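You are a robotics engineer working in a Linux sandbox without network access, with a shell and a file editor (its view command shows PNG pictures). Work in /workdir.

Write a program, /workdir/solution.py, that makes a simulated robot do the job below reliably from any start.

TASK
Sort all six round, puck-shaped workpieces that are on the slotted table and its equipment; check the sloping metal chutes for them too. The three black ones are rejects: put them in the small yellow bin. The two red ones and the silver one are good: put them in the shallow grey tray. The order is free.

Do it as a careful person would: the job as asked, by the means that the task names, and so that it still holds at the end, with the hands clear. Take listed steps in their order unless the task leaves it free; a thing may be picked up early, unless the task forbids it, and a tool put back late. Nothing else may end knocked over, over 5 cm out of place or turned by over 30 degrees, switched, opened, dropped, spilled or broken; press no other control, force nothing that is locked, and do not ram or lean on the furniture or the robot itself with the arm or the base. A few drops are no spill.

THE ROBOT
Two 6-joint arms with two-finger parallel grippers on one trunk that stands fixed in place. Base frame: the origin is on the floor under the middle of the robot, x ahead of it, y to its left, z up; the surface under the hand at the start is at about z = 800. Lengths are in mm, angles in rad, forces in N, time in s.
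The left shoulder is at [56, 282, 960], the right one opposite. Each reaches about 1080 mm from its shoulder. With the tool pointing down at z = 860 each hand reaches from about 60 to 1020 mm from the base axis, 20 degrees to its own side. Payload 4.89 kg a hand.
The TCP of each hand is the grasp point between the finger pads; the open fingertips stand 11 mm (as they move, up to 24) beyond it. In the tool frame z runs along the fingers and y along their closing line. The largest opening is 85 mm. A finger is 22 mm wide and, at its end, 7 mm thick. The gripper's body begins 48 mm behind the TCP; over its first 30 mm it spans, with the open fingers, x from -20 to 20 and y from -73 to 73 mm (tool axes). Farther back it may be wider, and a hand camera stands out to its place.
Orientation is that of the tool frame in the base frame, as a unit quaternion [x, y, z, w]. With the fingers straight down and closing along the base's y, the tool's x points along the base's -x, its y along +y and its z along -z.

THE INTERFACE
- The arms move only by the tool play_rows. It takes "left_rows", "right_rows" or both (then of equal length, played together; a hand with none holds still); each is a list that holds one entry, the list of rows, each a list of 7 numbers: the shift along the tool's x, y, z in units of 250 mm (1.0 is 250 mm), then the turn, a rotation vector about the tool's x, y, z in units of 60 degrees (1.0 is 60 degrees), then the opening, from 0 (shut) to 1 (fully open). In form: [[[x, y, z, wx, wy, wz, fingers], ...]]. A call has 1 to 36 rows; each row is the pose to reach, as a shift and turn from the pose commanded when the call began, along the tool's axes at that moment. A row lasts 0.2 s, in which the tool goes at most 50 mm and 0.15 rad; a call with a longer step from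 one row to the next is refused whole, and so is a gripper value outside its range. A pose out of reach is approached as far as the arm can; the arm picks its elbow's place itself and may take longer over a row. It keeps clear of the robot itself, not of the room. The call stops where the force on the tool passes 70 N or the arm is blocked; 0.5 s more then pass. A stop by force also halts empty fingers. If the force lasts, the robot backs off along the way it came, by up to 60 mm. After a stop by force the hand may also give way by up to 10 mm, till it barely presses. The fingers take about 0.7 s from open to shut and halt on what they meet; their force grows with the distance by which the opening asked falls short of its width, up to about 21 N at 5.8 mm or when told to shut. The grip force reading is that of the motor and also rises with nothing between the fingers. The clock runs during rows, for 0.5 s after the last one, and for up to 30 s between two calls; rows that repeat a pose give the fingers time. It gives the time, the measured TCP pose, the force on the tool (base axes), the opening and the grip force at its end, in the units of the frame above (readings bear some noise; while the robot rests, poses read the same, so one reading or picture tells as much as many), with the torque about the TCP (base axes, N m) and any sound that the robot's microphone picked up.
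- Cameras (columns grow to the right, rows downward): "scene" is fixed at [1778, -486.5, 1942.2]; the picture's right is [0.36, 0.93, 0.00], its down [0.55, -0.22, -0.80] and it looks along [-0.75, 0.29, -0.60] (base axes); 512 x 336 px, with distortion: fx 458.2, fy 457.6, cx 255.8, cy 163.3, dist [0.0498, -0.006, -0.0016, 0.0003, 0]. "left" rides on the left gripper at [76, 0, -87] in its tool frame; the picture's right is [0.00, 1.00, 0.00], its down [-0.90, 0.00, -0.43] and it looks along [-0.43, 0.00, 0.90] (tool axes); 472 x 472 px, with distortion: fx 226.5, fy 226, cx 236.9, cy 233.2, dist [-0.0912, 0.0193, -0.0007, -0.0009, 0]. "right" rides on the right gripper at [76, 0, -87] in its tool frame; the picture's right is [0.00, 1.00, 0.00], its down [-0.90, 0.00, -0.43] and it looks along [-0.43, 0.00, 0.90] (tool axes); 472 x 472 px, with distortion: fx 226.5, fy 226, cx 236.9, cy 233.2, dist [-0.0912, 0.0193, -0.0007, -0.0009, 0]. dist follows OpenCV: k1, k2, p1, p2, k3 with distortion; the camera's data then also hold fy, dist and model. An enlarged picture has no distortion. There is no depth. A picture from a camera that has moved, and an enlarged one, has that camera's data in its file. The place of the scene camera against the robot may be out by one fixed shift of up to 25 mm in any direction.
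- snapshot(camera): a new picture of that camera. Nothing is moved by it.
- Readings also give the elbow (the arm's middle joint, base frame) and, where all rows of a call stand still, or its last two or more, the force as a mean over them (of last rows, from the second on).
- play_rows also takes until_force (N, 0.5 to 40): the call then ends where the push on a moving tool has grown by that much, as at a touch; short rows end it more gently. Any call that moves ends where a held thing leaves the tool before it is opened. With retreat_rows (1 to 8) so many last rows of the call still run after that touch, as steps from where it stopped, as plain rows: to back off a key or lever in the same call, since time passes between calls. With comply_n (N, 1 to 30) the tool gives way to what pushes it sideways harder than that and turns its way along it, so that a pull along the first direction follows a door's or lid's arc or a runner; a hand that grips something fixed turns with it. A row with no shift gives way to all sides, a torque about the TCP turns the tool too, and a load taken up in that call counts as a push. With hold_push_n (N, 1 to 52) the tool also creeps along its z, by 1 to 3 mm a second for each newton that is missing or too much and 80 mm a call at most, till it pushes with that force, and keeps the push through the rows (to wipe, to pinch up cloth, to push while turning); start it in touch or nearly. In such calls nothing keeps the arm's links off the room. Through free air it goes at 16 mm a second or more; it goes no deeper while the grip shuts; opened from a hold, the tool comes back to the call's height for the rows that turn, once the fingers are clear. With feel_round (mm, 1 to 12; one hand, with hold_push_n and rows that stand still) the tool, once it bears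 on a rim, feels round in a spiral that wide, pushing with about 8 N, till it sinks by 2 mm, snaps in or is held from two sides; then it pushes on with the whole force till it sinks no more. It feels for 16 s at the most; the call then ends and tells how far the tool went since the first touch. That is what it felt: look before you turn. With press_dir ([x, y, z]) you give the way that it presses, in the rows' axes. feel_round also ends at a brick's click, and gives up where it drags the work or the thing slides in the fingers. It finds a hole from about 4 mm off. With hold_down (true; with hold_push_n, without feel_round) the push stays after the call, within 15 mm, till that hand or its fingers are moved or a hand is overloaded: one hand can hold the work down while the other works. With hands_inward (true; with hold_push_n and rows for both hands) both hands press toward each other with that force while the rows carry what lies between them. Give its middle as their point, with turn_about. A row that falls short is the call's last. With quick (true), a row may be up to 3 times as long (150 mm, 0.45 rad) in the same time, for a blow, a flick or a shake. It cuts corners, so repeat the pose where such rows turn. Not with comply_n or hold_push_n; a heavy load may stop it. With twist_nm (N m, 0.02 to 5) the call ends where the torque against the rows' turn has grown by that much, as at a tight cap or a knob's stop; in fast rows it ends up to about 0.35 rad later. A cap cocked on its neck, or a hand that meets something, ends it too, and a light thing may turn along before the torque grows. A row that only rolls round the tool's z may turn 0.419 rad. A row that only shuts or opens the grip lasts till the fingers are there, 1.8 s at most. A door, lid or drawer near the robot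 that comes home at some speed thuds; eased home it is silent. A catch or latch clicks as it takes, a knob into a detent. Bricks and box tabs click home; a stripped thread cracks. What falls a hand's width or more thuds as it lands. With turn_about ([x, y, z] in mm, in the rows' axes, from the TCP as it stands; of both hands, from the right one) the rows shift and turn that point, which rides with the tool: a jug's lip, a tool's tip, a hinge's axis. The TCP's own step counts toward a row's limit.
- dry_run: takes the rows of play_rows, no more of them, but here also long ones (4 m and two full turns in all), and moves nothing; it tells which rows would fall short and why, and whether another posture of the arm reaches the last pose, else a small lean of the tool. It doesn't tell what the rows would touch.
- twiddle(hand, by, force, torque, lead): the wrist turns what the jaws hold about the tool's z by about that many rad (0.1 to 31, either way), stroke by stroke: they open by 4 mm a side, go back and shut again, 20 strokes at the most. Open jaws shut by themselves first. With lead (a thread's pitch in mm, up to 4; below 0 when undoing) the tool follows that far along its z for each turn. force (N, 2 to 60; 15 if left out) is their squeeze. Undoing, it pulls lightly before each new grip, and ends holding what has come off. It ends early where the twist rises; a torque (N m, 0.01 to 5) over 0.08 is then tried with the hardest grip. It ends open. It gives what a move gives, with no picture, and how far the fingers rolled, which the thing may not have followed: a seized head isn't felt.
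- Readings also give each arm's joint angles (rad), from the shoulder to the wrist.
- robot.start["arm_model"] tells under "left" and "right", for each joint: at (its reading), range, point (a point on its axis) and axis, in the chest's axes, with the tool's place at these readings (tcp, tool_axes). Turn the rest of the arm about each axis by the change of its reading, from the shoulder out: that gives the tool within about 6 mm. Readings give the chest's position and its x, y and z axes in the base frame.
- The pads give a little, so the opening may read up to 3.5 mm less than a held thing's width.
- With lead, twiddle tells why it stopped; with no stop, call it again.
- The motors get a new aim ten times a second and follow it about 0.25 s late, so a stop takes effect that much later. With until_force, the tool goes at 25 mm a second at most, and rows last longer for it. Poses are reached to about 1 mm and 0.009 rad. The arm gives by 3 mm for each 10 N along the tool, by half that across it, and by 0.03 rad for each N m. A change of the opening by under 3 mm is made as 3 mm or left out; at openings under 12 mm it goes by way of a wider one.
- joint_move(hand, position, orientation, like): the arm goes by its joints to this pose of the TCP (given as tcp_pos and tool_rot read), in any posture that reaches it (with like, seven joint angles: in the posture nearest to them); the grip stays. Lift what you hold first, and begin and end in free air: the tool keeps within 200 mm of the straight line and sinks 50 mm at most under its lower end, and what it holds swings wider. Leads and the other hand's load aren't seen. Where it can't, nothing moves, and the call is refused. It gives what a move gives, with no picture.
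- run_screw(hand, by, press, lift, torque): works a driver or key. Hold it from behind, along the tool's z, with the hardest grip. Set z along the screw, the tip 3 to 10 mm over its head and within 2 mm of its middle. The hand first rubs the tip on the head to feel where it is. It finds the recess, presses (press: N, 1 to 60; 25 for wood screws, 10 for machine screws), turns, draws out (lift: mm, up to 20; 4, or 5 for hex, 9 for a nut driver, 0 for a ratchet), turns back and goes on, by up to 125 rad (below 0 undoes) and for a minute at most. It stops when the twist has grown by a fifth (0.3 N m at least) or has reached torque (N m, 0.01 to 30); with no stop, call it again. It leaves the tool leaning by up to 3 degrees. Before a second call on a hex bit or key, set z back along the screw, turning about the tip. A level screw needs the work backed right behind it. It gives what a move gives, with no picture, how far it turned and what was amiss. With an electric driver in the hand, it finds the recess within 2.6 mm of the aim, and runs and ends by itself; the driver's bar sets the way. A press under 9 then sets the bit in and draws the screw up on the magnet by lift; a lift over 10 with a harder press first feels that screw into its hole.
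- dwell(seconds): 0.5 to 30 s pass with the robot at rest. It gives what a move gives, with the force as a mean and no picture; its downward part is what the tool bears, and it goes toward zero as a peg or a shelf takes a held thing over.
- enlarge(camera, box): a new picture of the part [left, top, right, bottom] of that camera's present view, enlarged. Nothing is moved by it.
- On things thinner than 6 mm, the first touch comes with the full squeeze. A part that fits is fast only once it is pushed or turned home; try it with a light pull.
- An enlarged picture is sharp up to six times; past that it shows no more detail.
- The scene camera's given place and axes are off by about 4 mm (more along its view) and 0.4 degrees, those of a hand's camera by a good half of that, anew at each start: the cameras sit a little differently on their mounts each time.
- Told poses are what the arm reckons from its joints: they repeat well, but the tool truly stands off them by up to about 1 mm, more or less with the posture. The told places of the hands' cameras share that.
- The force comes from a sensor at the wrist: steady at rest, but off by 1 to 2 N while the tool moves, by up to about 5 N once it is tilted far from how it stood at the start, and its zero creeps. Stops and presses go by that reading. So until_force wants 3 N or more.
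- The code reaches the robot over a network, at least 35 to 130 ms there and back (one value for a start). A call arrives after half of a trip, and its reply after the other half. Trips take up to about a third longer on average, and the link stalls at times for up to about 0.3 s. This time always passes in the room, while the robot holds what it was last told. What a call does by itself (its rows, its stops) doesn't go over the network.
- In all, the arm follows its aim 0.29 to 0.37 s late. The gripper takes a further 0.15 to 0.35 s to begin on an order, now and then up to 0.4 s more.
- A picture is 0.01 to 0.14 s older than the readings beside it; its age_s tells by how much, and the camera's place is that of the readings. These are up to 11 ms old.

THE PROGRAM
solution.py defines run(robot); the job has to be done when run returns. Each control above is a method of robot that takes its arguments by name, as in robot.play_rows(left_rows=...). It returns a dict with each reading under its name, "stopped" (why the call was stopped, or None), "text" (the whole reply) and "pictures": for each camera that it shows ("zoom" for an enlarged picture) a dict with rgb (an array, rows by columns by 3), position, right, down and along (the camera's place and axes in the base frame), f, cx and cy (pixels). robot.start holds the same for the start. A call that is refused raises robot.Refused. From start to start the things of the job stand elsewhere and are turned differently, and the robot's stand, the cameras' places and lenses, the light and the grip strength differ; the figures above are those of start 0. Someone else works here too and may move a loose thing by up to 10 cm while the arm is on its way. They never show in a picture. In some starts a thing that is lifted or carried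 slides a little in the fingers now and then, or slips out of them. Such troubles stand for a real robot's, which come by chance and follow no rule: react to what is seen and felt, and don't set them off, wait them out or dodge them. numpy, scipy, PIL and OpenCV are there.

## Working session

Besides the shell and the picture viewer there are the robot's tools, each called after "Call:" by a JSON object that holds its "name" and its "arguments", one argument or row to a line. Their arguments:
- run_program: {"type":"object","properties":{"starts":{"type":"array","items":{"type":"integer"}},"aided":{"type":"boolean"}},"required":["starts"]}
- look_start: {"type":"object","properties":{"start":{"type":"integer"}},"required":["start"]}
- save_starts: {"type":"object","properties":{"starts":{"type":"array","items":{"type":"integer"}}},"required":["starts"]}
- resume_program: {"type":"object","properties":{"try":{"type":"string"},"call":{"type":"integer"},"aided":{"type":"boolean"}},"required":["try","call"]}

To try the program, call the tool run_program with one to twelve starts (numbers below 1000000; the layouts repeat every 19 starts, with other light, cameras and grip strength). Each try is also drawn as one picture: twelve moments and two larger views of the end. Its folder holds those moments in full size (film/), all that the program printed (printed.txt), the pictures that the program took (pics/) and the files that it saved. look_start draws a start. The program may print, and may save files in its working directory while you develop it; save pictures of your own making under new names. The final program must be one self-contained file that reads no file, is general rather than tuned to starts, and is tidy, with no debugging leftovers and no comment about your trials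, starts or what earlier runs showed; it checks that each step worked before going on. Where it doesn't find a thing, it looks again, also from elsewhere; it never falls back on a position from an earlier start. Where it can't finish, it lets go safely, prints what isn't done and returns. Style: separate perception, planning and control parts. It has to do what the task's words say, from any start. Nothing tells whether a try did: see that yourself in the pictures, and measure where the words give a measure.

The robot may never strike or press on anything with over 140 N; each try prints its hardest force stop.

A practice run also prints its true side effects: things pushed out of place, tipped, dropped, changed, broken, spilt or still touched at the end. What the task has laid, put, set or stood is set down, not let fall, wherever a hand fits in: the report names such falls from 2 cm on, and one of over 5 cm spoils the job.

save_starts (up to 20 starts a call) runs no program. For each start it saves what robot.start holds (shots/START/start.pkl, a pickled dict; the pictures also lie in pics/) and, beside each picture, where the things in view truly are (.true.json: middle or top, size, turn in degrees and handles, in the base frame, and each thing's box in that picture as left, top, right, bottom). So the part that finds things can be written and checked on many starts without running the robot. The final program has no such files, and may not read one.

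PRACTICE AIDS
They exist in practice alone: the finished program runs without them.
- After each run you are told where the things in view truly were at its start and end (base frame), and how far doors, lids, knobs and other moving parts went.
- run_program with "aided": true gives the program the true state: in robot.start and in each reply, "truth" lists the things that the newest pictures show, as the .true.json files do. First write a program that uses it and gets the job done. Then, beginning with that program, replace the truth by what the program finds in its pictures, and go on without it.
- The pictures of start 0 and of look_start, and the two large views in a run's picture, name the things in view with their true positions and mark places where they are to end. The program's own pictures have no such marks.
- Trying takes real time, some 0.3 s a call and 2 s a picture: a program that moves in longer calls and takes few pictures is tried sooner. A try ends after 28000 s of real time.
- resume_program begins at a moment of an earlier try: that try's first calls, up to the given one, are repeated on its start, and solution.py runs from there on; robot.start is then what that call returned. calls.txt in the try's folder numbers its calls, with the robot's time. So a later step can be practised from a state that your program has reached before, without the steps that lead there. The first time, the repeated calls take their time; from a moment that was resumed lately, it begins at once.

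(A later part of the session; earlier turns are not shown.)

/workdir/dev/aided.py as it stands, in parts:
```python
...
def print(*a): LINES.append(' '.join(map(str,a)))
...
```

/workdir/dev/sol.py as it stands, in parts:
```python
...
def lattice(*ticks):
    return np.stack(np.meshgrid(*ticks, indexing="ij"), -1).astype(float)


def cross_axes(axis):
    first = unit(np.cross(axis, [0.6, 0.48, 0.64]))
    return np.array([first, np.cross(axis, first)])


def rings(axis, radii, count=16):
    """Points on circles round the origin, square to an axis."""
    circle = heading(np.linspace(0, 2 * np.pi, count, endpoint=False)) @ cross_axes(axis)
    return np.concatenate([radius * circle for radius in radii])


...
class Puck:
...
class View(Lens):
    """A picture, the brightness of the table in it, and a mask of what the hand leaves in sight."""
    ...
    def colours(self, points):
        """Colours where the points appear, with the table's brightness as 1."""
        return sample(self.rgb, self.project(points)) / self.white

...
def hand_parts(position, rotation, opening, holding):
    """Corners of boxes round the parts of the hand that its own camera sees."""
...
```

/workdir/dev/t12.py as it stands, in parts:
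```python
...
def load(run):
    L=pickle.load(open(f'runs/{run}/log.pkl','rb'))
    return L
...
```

```bash
cd /workdir; cat dev/part5.py; cat dev/build.sh dev/tail.py
```

```text
# ======================================================================================
# Control
# ======================================================================================

LOOK_Z = TABLE_Z + 300          # the hands travel and look from here, above all equipment
PARKING = {"left": (450.0, 540.0), "right": (300.0, -450.0)}


def in_free_air(places):
    """Places at the looking height, kept off the trunk and the tall post right of the chutes."""
    x = np.clip(places[..., 0], 280.0, 870.0)
    y = np.maximum(places[..., 1], np.interp(x, [400.0, 520.0], [-450.0, -200.0]))
    return at_height(np.stack([x, y], -1), LOOK_Z)


class Arm:
    """One arm with its gripper, moved by poses in the base frame."""

    def __init__(self, robot, side):
        self.robot, self.side = robot, side
        self.opening = FULL_OPENING
        self.held_width = None
        self.stopped = False
        self._read(robot.start)
        self.camera = HandCamera(robot, self)

    @property
    def holding(self):
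        return self.held_width is not None

    def move(self, way, rotation=None, step=45.0, until_force=None):
        """Moves the TCP through one or more points, turning evenly. True if it arrives."""
        points = np.vstack([self.position, way])
        run = np.r_[0.0, np.cumsum(np.linalg.norm(np.diff(points, axis=0), axis=1))]
        start = Rotation.from_matrix(self.rotation)
        end = start if rotation is None else Rotation.from_matrix(rotation)
        turn = (start.inv() * end).as_rotvec()
        count = int(np.ceil(max(1.0, run[-1] / step, np.linalg.norm(turn) / 0.13)))
        shares = np.r_[np.arange(1, count + 1) / count, [] if until_force else [1.0, 1.0]]
        positions = np.transpose([np.interp(shares * run[-1], run, along) for along in points.T])
        rotations = start * Rotation.from_rotvec(shares[:, None] * turn)
        for first in range(0, len(shares), 36):
            part = slice(first, first + 36)
            turns = Rotation.from_matrix(self.rotation).inv() * rotations[part]
            shifts = (positions[part] - self.position) @ self.rotation
            self._play(shifts, turns.as_rotvec(), until_force)
            twist = (Rotation.from_matrix(self.rotation).inv() * rotations[part][-1]).magnitude()
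            if self.stopped or twist > 0.06 or math.dist(positions[part][-1], self.position) > 5:
                return False
        return True

    def fly(self, place):
        """Takes the empty hand up to the looking height and over to a place."""
        if self.rotation[2, 2] > -np.cos(SLOPING):
            self.move(within_reach(self.side, self.position + 30 * UP), tool_rotation(0.0))
        self.opening = FULL_OPENING
        rise = np.linspace(self.position, at_height(self.position, LOOK_Z), 8)
        way = in_free_air(np.linspace(self.position[:2], place[:2], 20))
        self.move(within_reach(self.side, np.vstack([rise, way])), tool_rotation(0.0))

    def grip(self):
        """Shuts the fingers. True if they hold something of a puck's size."""
        self._set_opening(0.0)
        if 18 < self.width < 2 * PUCK_RADIUS + 4:
            self.held_width = self.width
        return self.holding

    def release(self, opening):
        self.held_width = None
        self._set_opening(opening)

    def let_go(self):
        """Lowers whatever the hand holds till it rests on something, and leaves it there."""
        if self.holding:
            lowest = at_height(self.position, TABLE_Z + tip_length(self.width))
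            self.move(lowest, step=3, until_force=4)
            self.release(GRASP_OPENING)
            self.move(self.position + 50 * UP, step=15)

    def _set_opening(self, opening):
        self.opening = opening
        self._play(np.zeros((1, 3)), np.zeros((1, 3)), None)

    def _play(self, shifts, turns, until_force):
        fingers = np.full(len(shifts), self.opening / FULL_OPENING)
        rows = np.c_[shifts / 250, turns / (np.pi / 3), fingers]
        options = {"until_force": until_force} if until_force else {}
        reply = self.robot.play_rows(**{f"{self.side}_rows": [rows.tolist()]}, **options)
        self._read(reply)
        self.stopped = bool(reply["stopped"])
        slipped = "left the tool" in str(reply["stopped"])
        if self.holding and (slipped or self.width < self.held_width - 6):
            self.held_width = None

    def _read(self, reply):
        self.position = np.array(reply[f"{self.side}_tcp_pos"], float)
        self.rotation = Rotation.from_quat(reply[f"{self.side}_tool_rot"]).as_matrix()
        self.width = float(reply[f"{self.side}_grip_width"])


class HandCamera:
    """Takes views with the camera of one hand."""

    def __init__(self, robot, arm):
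        self.robot, self.arm = robot, arm
        picture = robot.start["pictures"][arm.side]
        self.size = np.shape(picture["rgb"])[1::-1]
        self._first_lens, self._first_pose = Lens(picture), (arm.position, arm.rotation)
        self._mount_error, self._white = None, None

    def look(self):
        return self._view(self._snapshot())

    def zoom(self, point, reach=100.0):
        """A close view of what lies within reach of a point."""
        local = (point + rings(UP, [reach], 12) - self.arm.position) @ self.arm.rotation
        position, rotation = self._first_pose
        pixels = self._first_lens.project(position + local @ rotation.T)
        return self._enlarge(pixels.min(0), pixels.max(0))

    def scan(self):
        """Two enlarged views that together show all that the fingers leave in sight."""
        size = 0.56 * np.array(self.size)
        return [self._enlarge((left, 0), size + (left, 0)) for left in (0, self.size[0] - size[0])]

    def _enlarge(self, low, high):
        box = np.clip([low, high], 0, np.array(self.size) - 1).astype(int)
        if np.diff(box, axis=0).min() < 24:
            return self.look()
        if self._white is None:
            self.look()
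        reply = self.robot.enlarge(camera=self.arm.side, box=box.ravel().tolist())
        return self._view(reply["pictures"]["zoom"])

    def _snapshot(self):
        return self.robot.snapshot(camera=self.arm.side)["pictures"][self.arm.side]

    def _view(self, picture):
        arm = self.arm
        parts = hand_parts(arm.position, arm.rotation, arm.width, arm.holding)
        if self._white is None:
            self._mount_error = mount_error(View(picture), arm.position, arm.rotation, arm.width)
            clear = View(picture, hand_parts=parts).clear > 0
            self._white = float(np.median(np.max(picture["rgb"], -1)[clear]))
        position = np.array(picture["position"]) - arm.rotation @ self._mount_error
        return View({**picture, "position": position}, self._white, parts)


# ======================================================================================
# The job
# ======================================================================================

# Places to look from: over the near table and the chutes first, then in between and farther out.
STATIONS = ((400, 300), (400, -80), (820, -150), (620, 110), (340, 110), (640, -140), (460, 480),
            (740, -200), (840, 200), (470, -190), (340, 400), (660, 340), (860, -60))
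MAX_SURVEYS = 45
MAX_TRANSFERS = 30
MAX_FAILURES = 5


class Sorter:
    """Keeps track of where things are, and moves the pucks one by one."""

    def __init__(self, robot):
        self.arms = {side: Arm(robot, side) for side in ARM_BASES}
        self.active = None
        self.table = TableMap()
        self.containers = [replace(container) for container in CONTAINERS]
        self.pucks = []
        self.stations = list(STATIONS)
        self.surveys = 0

    def sort(self):
        for _ in range(MAX_TRANSFERS):
            self.search()
            waiting = [puck for puck in self.unsorted()
                       if puck.failures < MAX_FAILURES and self.home(puck) in self.located()]
            if waiting:
                self.transfer(min(waiting, key=self.priority))
            elif all([self.check(container) for container in self.located()]):
                return

    def finish(self):
        """Leaves the hands empty and clear, and tells what is not done."""
        for side, arm in self.arms.items():
            arm.let_go()
            arm.fly(PARKING[side])
        undone = [f"the {box.name} was not found" for box in self.containers if box.pose is None]
        undone += [f"a {colour} workpiece was not found" for colour in self.missing()]
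        undone += [f"a {puck.colour} workpiece is not in the {self.home(puck).name}"
                   for puck in self.unsorted()]
        print(f"Not done: {'; '.join(undone)}." if undone else "All six workpieces are sorted.")

    # ---- What is known ----

    def home(self, puck):
        return next(container for container in self.containers if puck.colour in container.colours)

    def located(self):
        return [container for container in self.containers if container.pose is not None]

    def unsorted(self):
        return [puck for puck in self.pucks if not self.home(puck).holds(puck)]

    def missing(self):
        known = Counter(puck.colour for puck in self.pucks)
        return list((Counter(PUCK_COUNT) - known).elements())

    def others(self, puck):
        return [other for other in self.pucks if other is not puck]

    def priority(self, puck):
        """A puck on a slope comes after the one that it rests against; arms change seldom."""
        side = plan_side([puck.centre, self.home(puck).pose], puck.barred_arms)
        return puck.failures, puck.tilt > SLOPING, side != self.active, puck.centre[0]

    def lose(self, pucks, place):
        """Forgets pucks, and has the next search go from a place outward."""
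        self.pucks = [puck for puck in self.pucks if puck not in pucks]
        around = [place[:2] + offset for offset in ((50, 0), (-20, 90), (110, -90))]
        self.stations = around + sorted(STATIONS, key=lambda spot: np.linalg.norm(spot - place[:2]))

    def take_arm(self, places, barred=()):
        """The arm best placed for some places, with the other one parked."""
        chosen = plan_side(places, barred)
        for side, arm in self.arms.items():
            if chosen not in (side, self.active):
                arm.fly(PARKING[side])
        self.active = chosen
        return self.arms[chosen]

    # ---- Looking ----

    def search(self):
        """Goes from place to place till nothing is missing, following ever fainter leads."""
        leads = []
        while self.missing() or len(self.located()) < len(self.containers):
            leads = [(lead, view) for lead, view in leads if lead.colour in self.missing()
                     and not any(in_line(view, lead, puck) for puck in self.pucks)]
            leads.sort(key=lambda pair: pair[0].score)
            least = np.interp(len(STATIONS) - len(self.stations), [2, 3, 10], [0.55, 0.42, 0.32])
            if leads and leads[-1][0].score > least:
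                place = leads.pop()[0].centre
                self.inspect(self.take_arm([place]), place)
                leads = [pair for pair in leads if pair[0].distance(place) > 0]
            elif self.stations and self.surveys < MAX_SURVEYS:
                leads += self.survey(self.stations.pop(0))
            else:
                return

    def survey(self, station):
        """Looks for the containers from one place, and gives leads to pucks with their views."""
        self.surveys += 1
        arm = self.take_arm([station])
        arm.fly(station)
        view = arm.camera.look()
        self.table.add(view)
        for container in self.containers:
            if container.pose is None:
                container.pose = find_container(view, container)
        return [(lead, part) for part in (arm.camera.scan() if self.missing() else [])
                for lead in puck_leads([part], WORK_AREA, [TABLE_Z + 20], 10)]

    def inspect(self, arm, place):
        """Measures the pucks at a place from two sides, and brings what is known up to date."""
        first = in_free_air(place + (-10, -70, 0))
        views = []
        for eye in sorted([first, first + (0, 130, 0)], key=lambda eye: abs(eye - arm.position)[1]):
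            arm.fly(eye)
            views.append(arm.camera.zoom(place))
        found = identify_pucks(views, place)
        for puck in list(self.pucks):
            same = [seen for seen in found if seen.overlaps(puck) and seen.colour == puck.colour]
            if same:
                puck.centre, puck.axis = same[0].centre, same[0].axis
            elif puck.distance(place) < -10:
                self.lose([puck], place)
        for seen in found:
            if seen.colour in self.missing() and not any(map(seen.overlaps, self.pucks)):
                self.pucks.append(seen)

    def check(self, container, arm=None):
        """Measures a container and its contents from above. True if all is as expected."""
        place = at_height(container.pose, container.rim_z)
        contents = [puck for puck in self.pucks if container.holds(puck)]
        arm = arm or self.take_arm([place])
        arm.fly(place + (50, 0, 0))
        view = arm.camera.zoom(place, np.hypot(*container.half_size) + 20)
        container.pose = fit_container(view, container, container.pose)
        container.checked = is_container(view, container, container.pose)
        if not container.checked:
            container.pose = None
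            self.lose(contents, place)
            return False
        for puck in contents:
            centre = sight_puck(view, puck)
            if centre is None:
                self.lose([puck], place)
            else:
                puck.centre = centre
        return all(puck in self.pucks and container.holds(puck) for puck in contents)

    # ---- Handling ----

    def transfer(self, puck):
        """Takes one puck to its container; whatever goes wrong, the hand ends empty."""
        container = self.home(puck)
        if not container.checked and not self.check(container):
            return
        arm = self.take_arm([puck.centre, container.pose], puck.barred_arms)
        if puck.failures or puck.tilt > SLOPING:
            self.inspect(arm, puck.centre)
        if puck not in self.unsorted():
            return
        grasp = plan_grasp(arm.side, puck, self.others(puck), self.located(), self.table)
        if not self.pick(arm, puck, grasp):
            puck.failures += 1
            return
        container.checked = False
        contents = [other for other in self.others(puck) if container.holds(other)]
        spot, yaw = plan_berth(arm.side, container, contents)
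        if (self.carry(arm, puck, grasp, spot, yaw)
                and (puck.failures > 1 or container_in_place(arm.camera.look(), container))
                and self.set_down(arm, puck, grasp, container.floor_z)):
            self.check(container, arm)
        elif not (arm.holding and self.put_aside(arm, puck, grasp)):
            self.lose([puck], arm.position)

    def pick(self, arm, puck, grasp):
        """Grips a puck after a last look at it. If it cannot, the hand draws back empty."""
        high, low = (within_reach(arm.side, grasp.position(puck, above), grasp.axis)
                     for above in (130, 50))
        arm.fly(high)
        arm.opening = GRASP_OPENING
        if not (arm.move(high, grasp.rotation)
                and arm.move(low, grasp.rotation, 10, until_force=8)):
            puck.barred_yaws.append(grasp.yaw)
            puck.barred_arms += [] if arm.stopped else [arm.side]
            return False
        centre = sight_puck(arm.camera.zoom(puck.centre), puck)
        if centre is None:
            return False
        puck.centre = centre
        way_in = [grasp.position(puck, 35), grasp.position(puck)]
        if not arm.move(way_in, grasp.rotation, 5, until_force=6):
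            puck.barred_yaws.append(grasp.yaw)
            short = (arm.position - grasp.position(puck)) @ grasp.axis + 3
            if len(puck.barred_yaws) < 3 or short > 8:
                arm.move(arm.position + 50 * grasp.axis, step=15)
                return False
            arm.move(grasp.position(puck, short), step=5)
        if arm.grip():
            lift = max(22.0, CARRY_Z - puck.foot_z)
            arm.move(arm.position + lift * grasp.axis, step=10, until_force=20)
            if arm.holding and not arm.stopped:
                return True
        arm.release(GRASP_OPENING)
        arm.move(grasp.position(puck, 60), step=15)
        return False

    def carry(self, arm, puck, grasp, spot, yaw):
        """Takes a held puck over a spot; wherever the table is not bare it goes by touch."""
        lowest = 0.0
        for _ in range(3):
            route = plan_route(arm.side, arm.position, spot, self.others(puck), self.located(),
                               self.table)
            way = np.c_[route, np.maximum(plan_heights(route, self.located()) + grasp.hang, lowest)]
            room = np.max([self.table.room(route)]
                          + [container.inset(route) + 50 for container in self.located()], 0)
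            free = int(np.argmax(np.append(room[:-1], 1.0) > 0))
            way_out = np.maximum(way[:free + 1], [-np.inf, -np.inf, arm.position[2]])
            arrived = free == 0 or arm.move(way_out, tool_rotation(grasp.yaw), 10, until_force=8)
            if arrived and arm.holding:
                touch = 8 if room[free:].min() < -30 else None
                arrived = arm.move(way[free:], tool_rotation(yaw), 30, until_force=touch)
            if arrived or not arm.holding:
                return arm.holding
            if not arm.stopped:
                puck.barred_arms.append(arm.side)
                return False
            lowest = arm.position[2] + 25
            arm.move(at_height(arm.position, lowest), step=10)
        return False

    def set_down(self, arm, puck, grasp, floor_z):
        """Lowers a held puck till it stands on the floor below and lets go. False if it cannot."""
        above, contact = arm.position, at_height(arm.position, floor_z + grasp.hang)
        landed = arm.move(contact + 15 * UP, step=10, until_force=6) and arm.holding
        if landed:
            arm.move(contact - 10 * UP, step=2, until_force=4)
            landed = arm.stopped and arm.holding
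        if arm.holding and not arm.stopped:
            puck.barred_arms.append(arm.side)
        if landed:
            arm.release(RELEASE_OPENING)
            puck.axis = UP if puck.tilt < LYING else arm.rotation @ grasp.rotation.T @ puck.axis
            puck.centre = at_height(contact, floor_z + grasp.hang - grasp.stand_off)
            puck.barred_yaws.clear()
        arm.move(above, step=15)
        return landed

    def put_aside(self, arm, puck, grasp):
        """Sets a puck that cannot be delivered on the table. False if its place is not known."""
        puck.failures += 1
        taken = []
        while arm.holding and len(taken) < 3:
            spot = plan_rest(arm.position, self.others(puck) + taken, self.located(), self.table)
            if self.carry(arm, puck, grasp, spot, 0.0) and self.set_down(arm, puck, grasp, TABLE_Z):
                return True
            taken.append(replace(puck, centre=at_height(spot, TABLE_Z)))
        arm.let_go()
        return False


def run(robot):
    sorter = Sorter(robot)
    try:
        sorter.sort()
    except robot.Refused as refusal:
        print(f"The robot refused a call: {refusal}")
    sorter.finish()
#!/bin/sh
cd /workdir; cat dev/part[1-5].py > dev/sol.py
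if [ "$1" = clean ]; then cp dev/sol.py solution.py; else cat dev/sol.py dev/tail.py > solution.py; fi
python3 -c "import ast;ast.parse(open('solution.py').read())"; wc -l dev/sol.py


# ---- development logging ----
import pickle as _pk, time as _tm, traceback as _tb
_L=[]; _P=[]
def _say(*a): _L.append(' '.join(map(str,a)))
def _f(x):
    if isinstance(x,Puck): return f"<{x.colour} {np.round(x.centre,1).tolist()} t{np.degrees(x.tilt):.0f} s{x.score:.2f}>"
    if isinstance(x,Container): return f"<{x.name} {None if x.pose is None else np.round(x.pose*[1,1,57.3],1).tolist()}>"
    if isinstance(x,View): return f"v{getattr(x,'idx','')}"
    if isinstance(x,Arm): return x.side
    if isinstance(x,Grasp): return f"<yaw {np.degrees(x.yaw):.0f}>"
    if isinstance(x,np.ndarray): return str(np.round(x,1).tolist()) if x.size<7 else f"arr{x.shape}"
    if isinstance(x,(list,tuple)): return '['+', '.join(map(_f,x))+']'
    if isinstance(x,(Sorter,TableMap,HandCamera)): return ''
    if isinstance(x,float): return f"{x:.2f}"
    return str(x)
def _trace(owner,name,pre=False,args=True):
    f=getattr(owner,name) if owner else globals()[name]
    def g(*a,**k):
        sa=' '.join(_f(x) for x in a) if args else ''
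        if pre: _say('>>',name,sa)
        r=f(*a,**k)
        if not pre or r is not None: _say('  ',name,'' if pre else sa,'=',_f(r))
        return r
    if owner: setattr(owner,name,g)
    else: globals()[name]=g
for _n in ('inspect','check','transfer','pick','carry','set_down','put_aside','lose'): _trace(Sorter,_n,True)
_sv=Sorter.survey
def _survey(s,st):
    _say('>> survey',_f(np.array(st))); return _sv(s,st)
Sorter.survey=_survey
for _n in ('puck_leads','plan_grasp','plan_berth','plan_rest','mount_error'): _trace(None,_n,args=False)
_ip=is_puck
def is_puck(views,p,*a):
    r=_ip(views,p,*a)
    if p.score<.3: return r
    pass; face=p.top+rings(p.axis,[9,11,13,15],24)
    _say('     is_puck',_f(p),f'con {contrast(views,p.centre[None])[0]:.2f} plain {np.mean([v.edginess(face) for v in views]):.2f}',bool(r)); return r
for _n in ('identify_pucks','sight_puck','find_container','container_in_place','is_container'): _trace(None,_n)
class _Proxy:
    def __init__(s,r): s.r=r; s.start=r.start; s.Refused=r.Refused; s.truth=None; s.n=0; s.seen=set()
    def _pic(s,rep):
        s.n+=1; t=rep.get('truth'); s.truth=t['things'] if isinstance(t,dict) else t
        now={(t['name'][:6],tuple(t.get('centre',t.get('top'))[:3]),t.get('tilt'),t.get('yaw') if 'tray' in t['name'] else None) for t in s.truth or [] if 'work' in t['name'] or 'tray' in t['name']}
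        if now-s.seen: _say('      TRUTH',sorted(now-s.seen,key=str))
        s.seen|=now
        return rep
    def snapshot(s,**k): return s._pic(s.r.snapshot(**k))
    def enlarge(s,**k): return s._pic(s.r.enlarge(**k))
    def play_rows(s,**k):
        rep=s.r.play_rows(**k); s.n+=1; side='left' if 'left_rows' in k else 'right'
        _say(f"      #{s.n} t{rep['t']} {side[0]} n{len(k[side+'_rows'][0])} {rep[side+'_tcp_pos']} w{rep[side+'_grip_width']} F{rep[side+'_ft_force']}",'STOP '+rep['stopped'][:60] if rep['stopped'] else '')
        return rep
_mv=Arm.move
def _move(s,way,*a,**k):
    r=_mv(s,way,*a,**k)
    if not r and not s.stopped: _say('      SHORT of',_f(np.vstack([way])[-1]))
    return r
Arm.move=_move
_vw=HandCamera._view
def _view(s,pic):
    v=_vw(s,pic); v.idx=len(_P); a=s.arm
    _P.append(dict(pic={**pic,'position':v.eye},white=v.white,p=a.position,R=a.rotation,w=a.width,holding=a.holding,side=a.side,truth=s.robot.truth,tag=str(v.idx),call=s.robot.n))
    return v
HandCamera._view=_view
_run=run
def run(robot):
    t0=_tm.process_time(); p=_Proxy(robot)
    try: _run(p)
    except Exception: _say(_tb.format_exc()); raise
    finally:
        _pk.dump(_P,open('log.pkl','wb')); open('lines.txt','w').write('\n'.join(_L))
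        c=lambda k:sum(k in l for l in _L)
        print(f"calls {p.n} pics {len(_P)} cpu {_tm.process_time()-t0:.0f} surveys {c('>> survey')} inspects {c('>> inspect')} picks {c('>> pick')} lost {c('>> lose')} aside {c('>> put_aside')} short {c('SHORT')} slips {c('left the tool')}")
```

```bash
cd /workdir; cat dev/t23.py; echo ------; cat dev/t24.py; echo -----; cat dev/t22.py; echo; for d in runs/007_* runs/009_* runs/010_* runs/011_* runs/013_* runs/019_*; do [ -f $d/log.pkl ] && echo -n "$d "; done; echo; sed -n '/^def _run/,$p' runs/010_start8/solution.py | head -60
```

```text
"""collect (views, fitted puck, truth tilt) cases from aided logs -> dev/cases.pkl"""
import pickle,sys,glob,re,numpy as np
sys.path.insert(0,'dev')
from sol import *
out=[]
for r in sys.argv[2:]:
    L=pickle.load(open(r+'/log.pkl','rb'))
    for line in open(r+'/lines.txt'):
        m=re.search(r'identify_pucks \[v(\d+), v(\d+)\] \[(.*?)\]',line); m2=re.search(r'sight_puck v(\d+) <\w+ \[(.*?)\].* = \[',line)
        if m: ids=[int(m[1]),int(m[2])]; c=np.array(eval(m[3]))
        elif m2 and L[int(m2[1])]['p'][2]<1000: ids=[int(m2[1])]; c=np.array(eval(m2[2]))
        else: continue
        for t in L[ids[-1]]['truth'] or []:
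            if 'work' in t['name'] and np.linalg.norm(np.array(t['centre'][:2])-c[:2])<25:
                out.append(dict(run=r,ids=ids,ents=[{k:v for k,v in L[i].items() if k!='truth'} for i in ids],colour=t['name'].split()[0],c=np.array(t['centre'],float),tilt=t['tilt'],place=c))
pickle.dump(out,open(sys.argv[1],'wb')); print(len(out))
------
import pickle,sys,numpy as np
sys.path.insert(0,'dev')
from sol import *
def mk(e): return View(e['pic'],e['white'],hand_parts(e['p'],e['R'],e['w'],e['holding']))
C=pickle.load(open('dev/cases.pkl','rb')); F=[]
for c in C:
    V=[mk(e) for e in c['ents']]
    p=Puck(c['colour'],c['c'],UP if c['tilt']!=30 else np.array([0,.5,.866]))
    if 50<c['tilt']<130: p=fit_tilted(V,p,np.pi/2)
    else: p=fit_puck(V,p,1.5,2.0 if len(V)>1 else 0,0.0)
    c['puck']=dict(colour=p.colour,centre=p.centre,axis=p.axis,score=p.score)
pickle.dump(C,open('dev/cases.pkl','wb'))
zs=np.arange(-12,12.1,.5); prof={}
for c in C:
    p=Puck(**c['puck'])
    if c['tilt'] not in (0,90) or (len(c['ents'])>1 and c['tilt']==0): continue
    for e in c['ents']:
        v=mk(e); s=v.eye-p.centre; tw=unit(s-(s@p.axis)*p.axis); ac=np.cross(p.axis,tw); a=np.linspace(-.6,.6,15)[:,None]
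        pts=p.centre+20*(np.cos(a)*tw+np.sin(a)*ac)+zs[:,None,None]*p.axis
        I=np.log(v.colours(pts).mean(-1)+.05).mean(1); prof.setdefault((p.colour,c['tilt']),[]).append((I[:-4]+I[4:])/2-I[2:-2])
np.set_printoptions(linewidth=220)
print(zs[2:-2:2])
for k,v in prof.items(): print(k,len(v),(np.mean(v,0)*1000).astype(int)[::2])
-----
import pickle,sys,numpy as np
sys.path.insert(0,'dev')
from sol import *
from PIL import Image, ImageDraw
L=pickle.load(open('runs/010_start8/log.pkl','rb'))
seen={}
for i,e in enumerate(L):
    for t in e['truth'] or []:
        if 'work' in t['name'] and abs(t.get('tilt',0))>50:
            c=np.array(t['centre'],float); ln=Lens(e['pic']); px=ln.project(c); s=ln.pixels_per_mm(c); h,w=np.shape(e['pic']['rgb'])[:2]
            if 30*s<px[0]<w-30*s and 30*s<px[1]<h-30*s and s>1.5:
                seen.setdefault((t['name'][:3],tuple(c),t['tilt']),[]).append((i,px,s))
for k,v in seen.items(): print(k,[(i,round(s,1)) for i,_,s in v])
print([t for t in L[0]['truth'] if 'work' in t['name']][:1])
tiles=[]
for k,v in seen.items():
    for i,px,s in sorted(v,key=lambda x:-x[2])[:3]:
        im=Image.fromarray(np.asarray(L[i]['pic']['rgb'],np.uint8)).crop(tuple(np.r_[px-32*s,px+32*s].astype(int))).resize((210,210),Image.BICUBIC)
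        ImageDraw.Draw(im).text((2,2),f'{i} {k[0]} t{k[2]}',fill=(0,255,0)); tiles.append(im)
W=Image.new('RGB',(6*212,212*((len(tiles)+5)//6)))
for j,t in enumerate(tiles): W.paste(t,(j%6*212,j//6*212))
W.save('dev/v1.png')

runs/007_start0 runs/009_start0 runs/009_start5 runs/010_start8 runs/011_start13 runs/011_start24 runs/011_start37 runs/011_start6 runs/013_start28 runs/013_start56 runs/019_start22 runs/019_start59 
def _run(robot):
    S=Sorter(robot)
    T=[t for t in robot.start['truth']['things']] if isinstance(robot.start['truth'],dict) else robot.start['truth']
    arm=S.take_arm([(400,300)]); arm.fly((400,200)); S.table.add(arm.camera.look())
    T={(t['name'],tuple(t.get('centre',t.get('top')))) for t in robot.truth+T}
    pal=[c for n,c in T if 'pallet three' in n][0]; dx,dy=pal[0]-550,pal[1]-110
    _say('DX',dx,dy)
    for q in [(550,110,815),(550,358,815)]: S.inspect(arm,np.array(q,float)+[dx,dy,0])
    P=[Puck(n.split()[0],np.array(c),UP) for n,c in sorted(T) if 'workpiece' in n and c[2]<820]
    done=set()
    for p in P:
        if p.colour in done: continue
        done.add(p.colour)
        yaw={'black':1.2,'red':0.6,'silver':1.53}[p.colour]
        g=Grasp(yaw,UP,29.2-p.height/2,29.2)
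        if not S.pick(arm,p,g): continue
        a=np.radians(72); ax=np.r_[np.sin(a)*heading(yaw),np.cos(a)]
        h=Grasp(yaw,ax,g.stand_off,0)
        arm.move(at_height(p.centre,950)); arm.move(at_height(p.centre,950),h.rotation)
        p.centre[2]=826
        arm.move(h.position(p)+25*UP,step=20,until_force=8); arm.move(h.position(p)-8*UP,step=3,until_force=4)
        arm.release(60); arm.move(arm.position+30*ax+10*UP,step=10); arm.move(arm.position+100*UP); arm.fly(arm.position)
    arm=S.take_arm([(800,-200)])
    for q in [(925,-230,835),(690,-230,850),(735,-230,835)]: S.inspect(arm,np.array(q,float)+[dx,dy,0])
    S.pucks=[]
    S.sort(); S.finish()
```

```bash
cd /workdir; cat dev/util.py dev/show.py | head -80; cat dev/t20.py; nproc; free -g
```

```text
import pickle,glob,numpy as np,cv2
def logs(pat='runs/00[456]*/log.pkl'):
    for f in sorted(glob.glob(pat)):
        yield f.split('/')[1],pickle.load(open(f,'rb'))
def project(p,P):
    d=np.asarray(P,float)-p['position']
    z=d@p['along']; x=(d@p['right'])/z; y=(d@p['down'])/z
    if 'dist' in p:
        k1,k2,p1,p2,_=p['dist']; r2=x*x+y*y; k=1+k1*r2+k2*r2*r2
        x,y=x*k+2*p1*x*y+p2*(r2+2*x*x),y*k+p1*(r2+2*y*y)+2*p2*x*y
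    return np.stack([p['cx']+p['f']*x,p['cy']+p.get('fy',p['f'])*y],-1)
def rect(p,x0,x1,y0,y1,z,res=1.0):
    X,Y=np.meshgrid(np.arange(x0,x1,res),np.arange(y0,y1,res),indexing='ij')
    uv=project(p,np.stack([X,Y,np.full_like(X,z)],-1)).astype(np.float32)
    return cv2.remap(p['rgb'],uv[...,0],uv[...,1],cv2.INTER_LINEAR)
def ray(p,u,v):
    x=(u-p['cx'])/p['f']; y=(v-p['cy'])/p.get('fy',p['f'])
    if 'dist' in p:
        x,y=cv2.undistortPoints(np.array([[[x,y]]],float),np.eye(3),np.array(p['dist'],float))[0,0]
    d=p['along']+x*p['right']+y*p['down']; return d/np.linalg.norm(d)
import pickle,sys,numpy as np,cv2
log=pickle.load(open('runs/'+sys.argv[1]+'/log.pkl','rb'))
ims=[]
for i in map(int,sys.argv[2:]):
    e=log[i]; im=np.zeros((472,472,3),np.uint8); x=e['pic']['rgb']; im[:x.shape[0],:x.shape[1]]=x[:472,:472]
    cv2.putText(im,f"{i}",(5,20),0,0.7,(0,255,0),2); ims.append(cv2.resize(im,(360,360),interpolation=cv2.INTER_AREA))
while len(ims)%4: ims.append(np.zeros_like(ims[0]))
cv2.imwrite('dev/v1.png',np.vstack([np.hstack(ims[i:i+4]) for i in range(0,len(ims),4)])[...,::-1])
from ds import *
from multiprocessing import Pool
def tp2(t):
    p=tp(t)
    return p
def work(a):
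    name,es,place,t=a
    vs=[V(e,place,2.3) for e in es]
    return identify_pucks(vs,place)
if __name__=='__main__':
    P=sum([pairs(f'runs/{p}*') for p in sys.argv[1:] if p!='old'],[])+([p for p in oldpairs() if p[0] not in '004_start0:27 006_start12:17 006_start12:23 006_start17:34'.split()] if 'old' in sys.argv else [])
    with Pool(2) as pool: FF=pool.map(work,P)
    R={}
    for (name,es,place,t),F in zip(P,FF):
        T=[tp(x) for x in es[0].get('truth') or [] if 'workpiece' in x['name']] or ([t] if t else [])
        for f in F:
            if not any(x.overlaps(f) for x in T) and 'truth' in es[0]: print('FALSE',name,f.colour,f.centre.round(),round(f.score,2),round(f.tilt,1))
        if t is None: continue
        m=[f for f in F if f.overlaps(t)]
        if not m or m[0].colour!=t.colour: print('MISS',name,t.colour,t.centre,[(f.colour,f.centre.round(),round(f.score,2)) for f in F]); continue
        f=m[0]
        k=t.colour[:3]+('' if t.centre[2]<820 else f"c{np.degrees(t.tilt):.0f}")+('' if t.foot_z<802 or t.centre[2]>820 else 'in')
        R.setdefault(k,[]).append((f.score,f.centre[2]-t.centre[2],np.degrees(abs(f.tilt-t.tilt)),np.linalg.norm((f.centre-t.centre)[:2])))
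    for k,a in sorted(R.items()): print(k,len(a),'min',np.min(a,0).round(2),'med',np.median(a,0).round(2),'max',np.max(a,0).round(2))
2
               total        used        free      shared  buff/cache   available
Mem:               3           0           3           0           0           3
Swap:              0           0           0
```

```bash
cd /workdir; python3 dev/t23.py dev/cases.pkl runs/007_start0 runs/009_start0 runs/009_start5 runs/010_start8 runs/011_start13 runs/011_start24 runs/011_start37 runs/011_start6 runs/013_start28 runs/013_start56 runs/019_start22 runs/019_start59; time python3 dev/t24.py; python3 dev/t22.py | cut -c1-250
```

```text
203
[-11. -10.  -9.  -8.  -7.  -6.  -5.  -4.  -3.  -2.  -1.   0.   1.   2.   3.   4.   5.   6.   7.   8.   9.  10.  11.]
('black', 0) 25 [ -9 -33  12  21  10  16  -2  -4 -15   0  18  14  -1   0 -19 -18  69   0 -31  -1 -10 -69 -42]
('silver', 0) 15 [ -40   16   40   12    0    0    0    0    1    0   -2   -2   -1   -2   -3   22   56  -35 -108   28   36   10   70]
('red', 0) 26 [-28  39  26   3  -1   0   0  -1  -1   0   0   0   0   0   0  -2  -3   6   1  -3   0   3  12]
('black', 90) 6 [-88 243   3  -2 -65 114 -50 -77 149 -74   2  -3   0   0   0  -1   0   0   3   0  19 181 -98]
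('red', (np.float64(279.0), np.float64(40.0), np.float64(812.0)), 180) [(7, np.float64(2.1)), (20, np.float64(2.3)), (21, np.float64(2.3)), (37, np.float64(2.2))]
('red', (np.float64(340.0), np.float64(334.0), np.float64(866.0)), 179) [(38, np.float64(1.8))]
('bla', (np.float64(234.0), np.float64(-60.0), np.float64(820.0)), 90) [(223, np.float64(2.0)), (224, np.float64(2.0)), (225, np.float64(2.2)), (226, np.float64(2.2)), (245, np.float64(2.1)), (246, np.float64(2.1)), (247, np.float64(2.2)), (248, np.f
[{'name': 'black workpiece', 'centre': [233.0, -73.0, 811.0], 'size': [40.0, 40.0, 22.0], 'yaw': 58.0, 'tilt': 0, 'foot_top_z': [800.0, 822.0]}]
real	1m10.679s
user	1m9.758s
sys	0m0.940s
```

View /workdir/dev/v1.png

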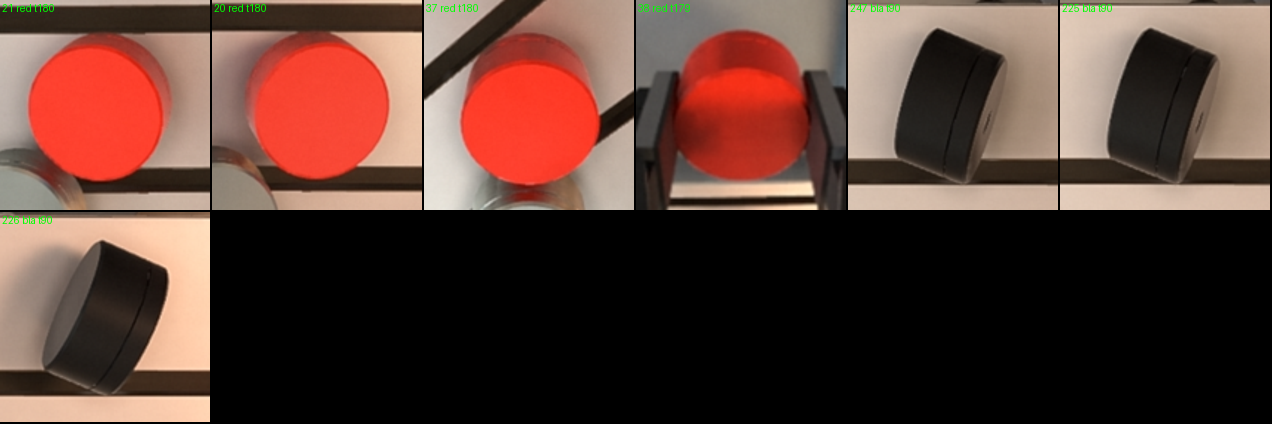

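```bash
cd /workdir; cat > dev/t25.py <<'E'
import pickle,sys,numpy as np
sys.path.insert(0,'dev')
from sol import *
from PIL import Image, ImageDraw
def mk(e): return View(e['pic'],e['white'],hand_parts(e['p'],e['R'],e['w'],e['holding']))
C=pickle.load(open(sys.argv[1] if len(sys.argv)>1 else 'dev/cases.pkl','rb'))
rows={}
for c in C:
    p=Puck(**c['puck'])
    if len(c['ents'])<2 or 50<c['tilt']<130: continue
    V=[mk(e) for e in c['ents']]
    ax=cross_axes(p.axis); g=lattice(np.linspace(-12,12,60),np.linspace(-12,12,60))@ax+p.top
    t=np.vstack([np.clip(v.colours(g)*(500 if p.colour=='black' else 200),0,255) for v in V]).astype(np.uint8)
    rows.setdefault(p.colour,[]).append((t,c['tilt']))
W=Image.new('RGB',(62*24,124*6))
j=0
for k,v in rows.items():
    j=(j+23)//24*24
    for t,tilt in v[:48]:
        im=Image.fromarray(t); ImageDraw.Draw(im).text((1,1),str(tilt),fill=(0,255,0)); W.paste(im,(j%24*62,j//24*124)); j+=1
W.save('dev/v1.png'); print({k:len(v) for k,v in rows.items()})
E
python3 dev/t25.py
```

```text
{'red': 30, 'black': 71, 'silver': 20}
```

View /workdir/dev/v1.png

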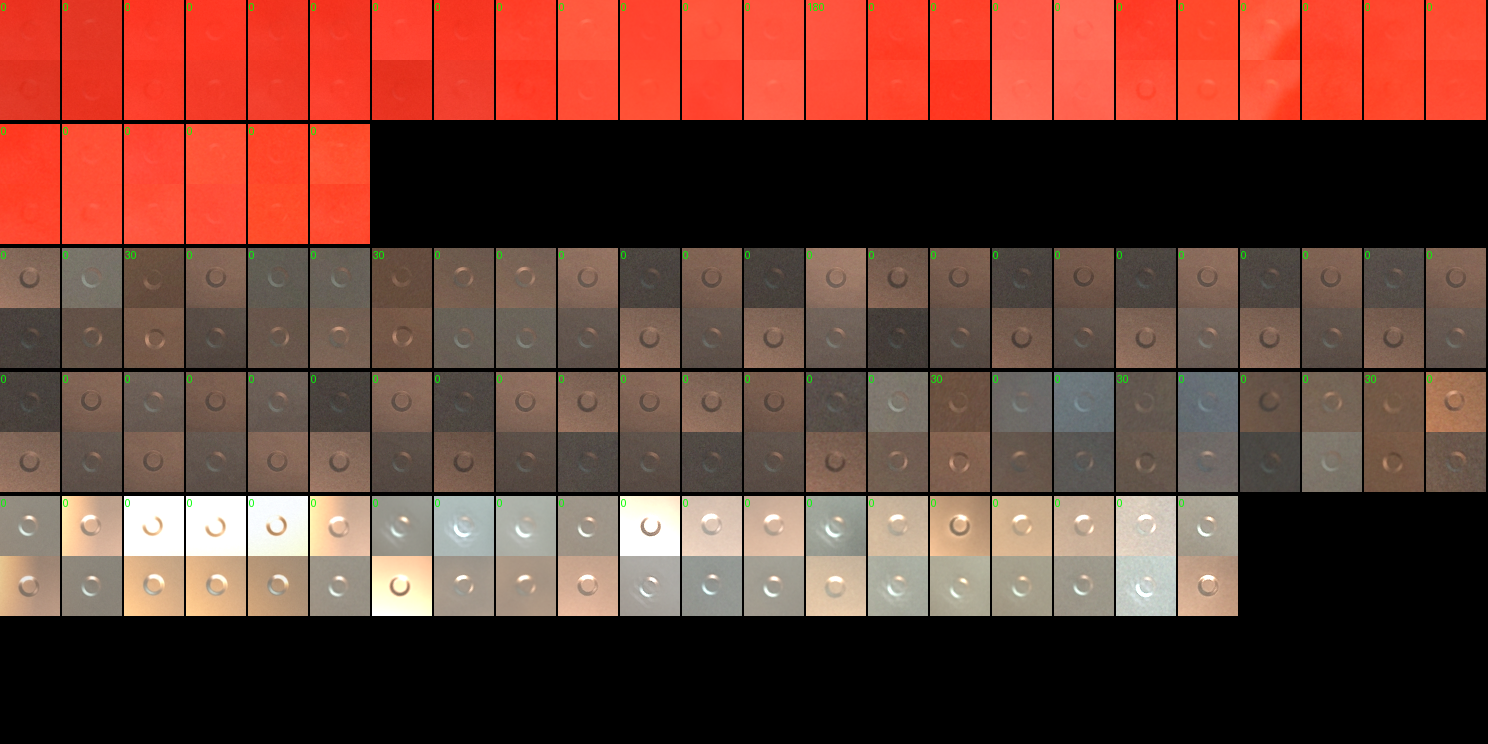

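```bash
cd /workdir; cat > dev/t26.py <<'E'
import pickle,sys,numpy as np
sys.path.insert(0,'dev')
from sol import *
def mk(e): return View(e['pic'],e['white'],hand_parts(e['p'],e['R'],e['w'],e['holding']))
C=pickle.load(open('dev/cases.pkl','rb'))
def ring(view,top,axis,R=3.5,d=1.3,n=6):
    ticks=np.arange(-1.5,1.6,.5)
    mids=top+lattice(ticks,ticks).reshape(-1,2)@cross_axes(axis)
    I=view.colours(mids[:,None]+rings(axis,[R-d,R,R+d],48)).reshape(len(mids),3,n,-1,3).mean(3)
    ridge=(I[:,1]-(I[:,0]+I[:,2])/2).mean(-1)
    return np.sqrt((ridge**2).mean(-1)).max()
out={}
for c in C:
    p=Puck(**c['puck'])
    if 50<c['tilt']<130: continue
    V=[mk(e) for e in c['ents']]
    s=[]
    for R,d in ((3.2,1.3),(3.6,1.3),(4,1.3),(3.6,1.8)):
        offs=rings(p.axis,[11.5],6)
        vals=np.array([[ring(v,p.top+o,p.axis,R,d) for o in np.r_[[np.zeros(3)],offs]] for v in V])
        vals=np.sqrt((vals**2).mean(0))
        s+=[vals[0]/np.median(vals[1:]),vals[1]/np.median(vals[2:])]
    out.setdefault((p.colour,len(V),c['tilt']>150),[]).append(s)
np.set_printoptions(linewidth=200,precision=1,suppress=True)
for k,v in sorted(out.items()):
    v=np.array(v); print(k,len(v),'pos min/10%/med',[np.percentile(v[:,i],[0,10,50]) for i in (0,2,4,6)],'neg',np.percentile(v[:,3],[50,90,100]))
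E
python3 dev/t26.py
```

```text
('black', 1, False) 37 pos min/10%/med [array([2. , 2.6, 5.9]), array([2.2, 3. , 7.1]), array([2. , 2.8, 5.3]), array([2.3, 2.8, 6. ])] neg [1.  1.2 1.3]
('black', 2, False) 71 pos min/10%/med [array([2.7, 3.8, 7.6]), array([2.6, 4.2, 8.5]), array([2.4, 3.8, 7.3]), array([2.6, 4.1, 7.8])] neg [1.  1.1 1.3]
('red', 1, False) 26 pos min/10%/med [array([0.9, 1.7, 2.7]), array([0.9, 1.7, 2.8]), array([0.9, 1.4, 2.6]), array([1.1, 1.6, 2.6])] neg [0.9 1.2 1.3]
('red', 1, True) 1 pos min/10%/med [array([1.2, 1.2, 1.2]), array([1.2, 1.2, 1.2]), array([1.3, 1.3, 1.3]), array([1., 1., 1.])] neg [1.1 1.1 1.1]
('red', 2, False) 29 pos min/10%/med [array([1.8, 2.4, 3.5]), array([2. , 2.4, 3.4]), array([1.8, 2.3, 3.2]), array([1.8, 2.4, 3.3])] neg [1.  1.2 1.2]
('red', 2, True) 1 pos min/10%/med [array([1., 1., 1.]), array([0.9, 0.9, 0.9]), array([0.7, 0.7, 0.7]), array([0.8, 0.8, 0.8])] neg [0.9 0.9 0.9]
('silver', 1, False) 15 pos min/10%/med [array([19.2, 26. , 37.6]), array([15.9, 20.4, 31.9]), array([12.6, 16.4, 28.7]), array([11.8, 16.5, 26.6])] neg [0.9 1.1 1.1]
('silver', 2, False) 20 pos min/10%/med [array([26.8, 31.2, 45.3]), array([20.1, 28.5, 41.5]), array([ 9.7, 11.1, 22. ]), array([11.6, 11.8, 19.2])] neg [1.  1.4 1.7]
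```

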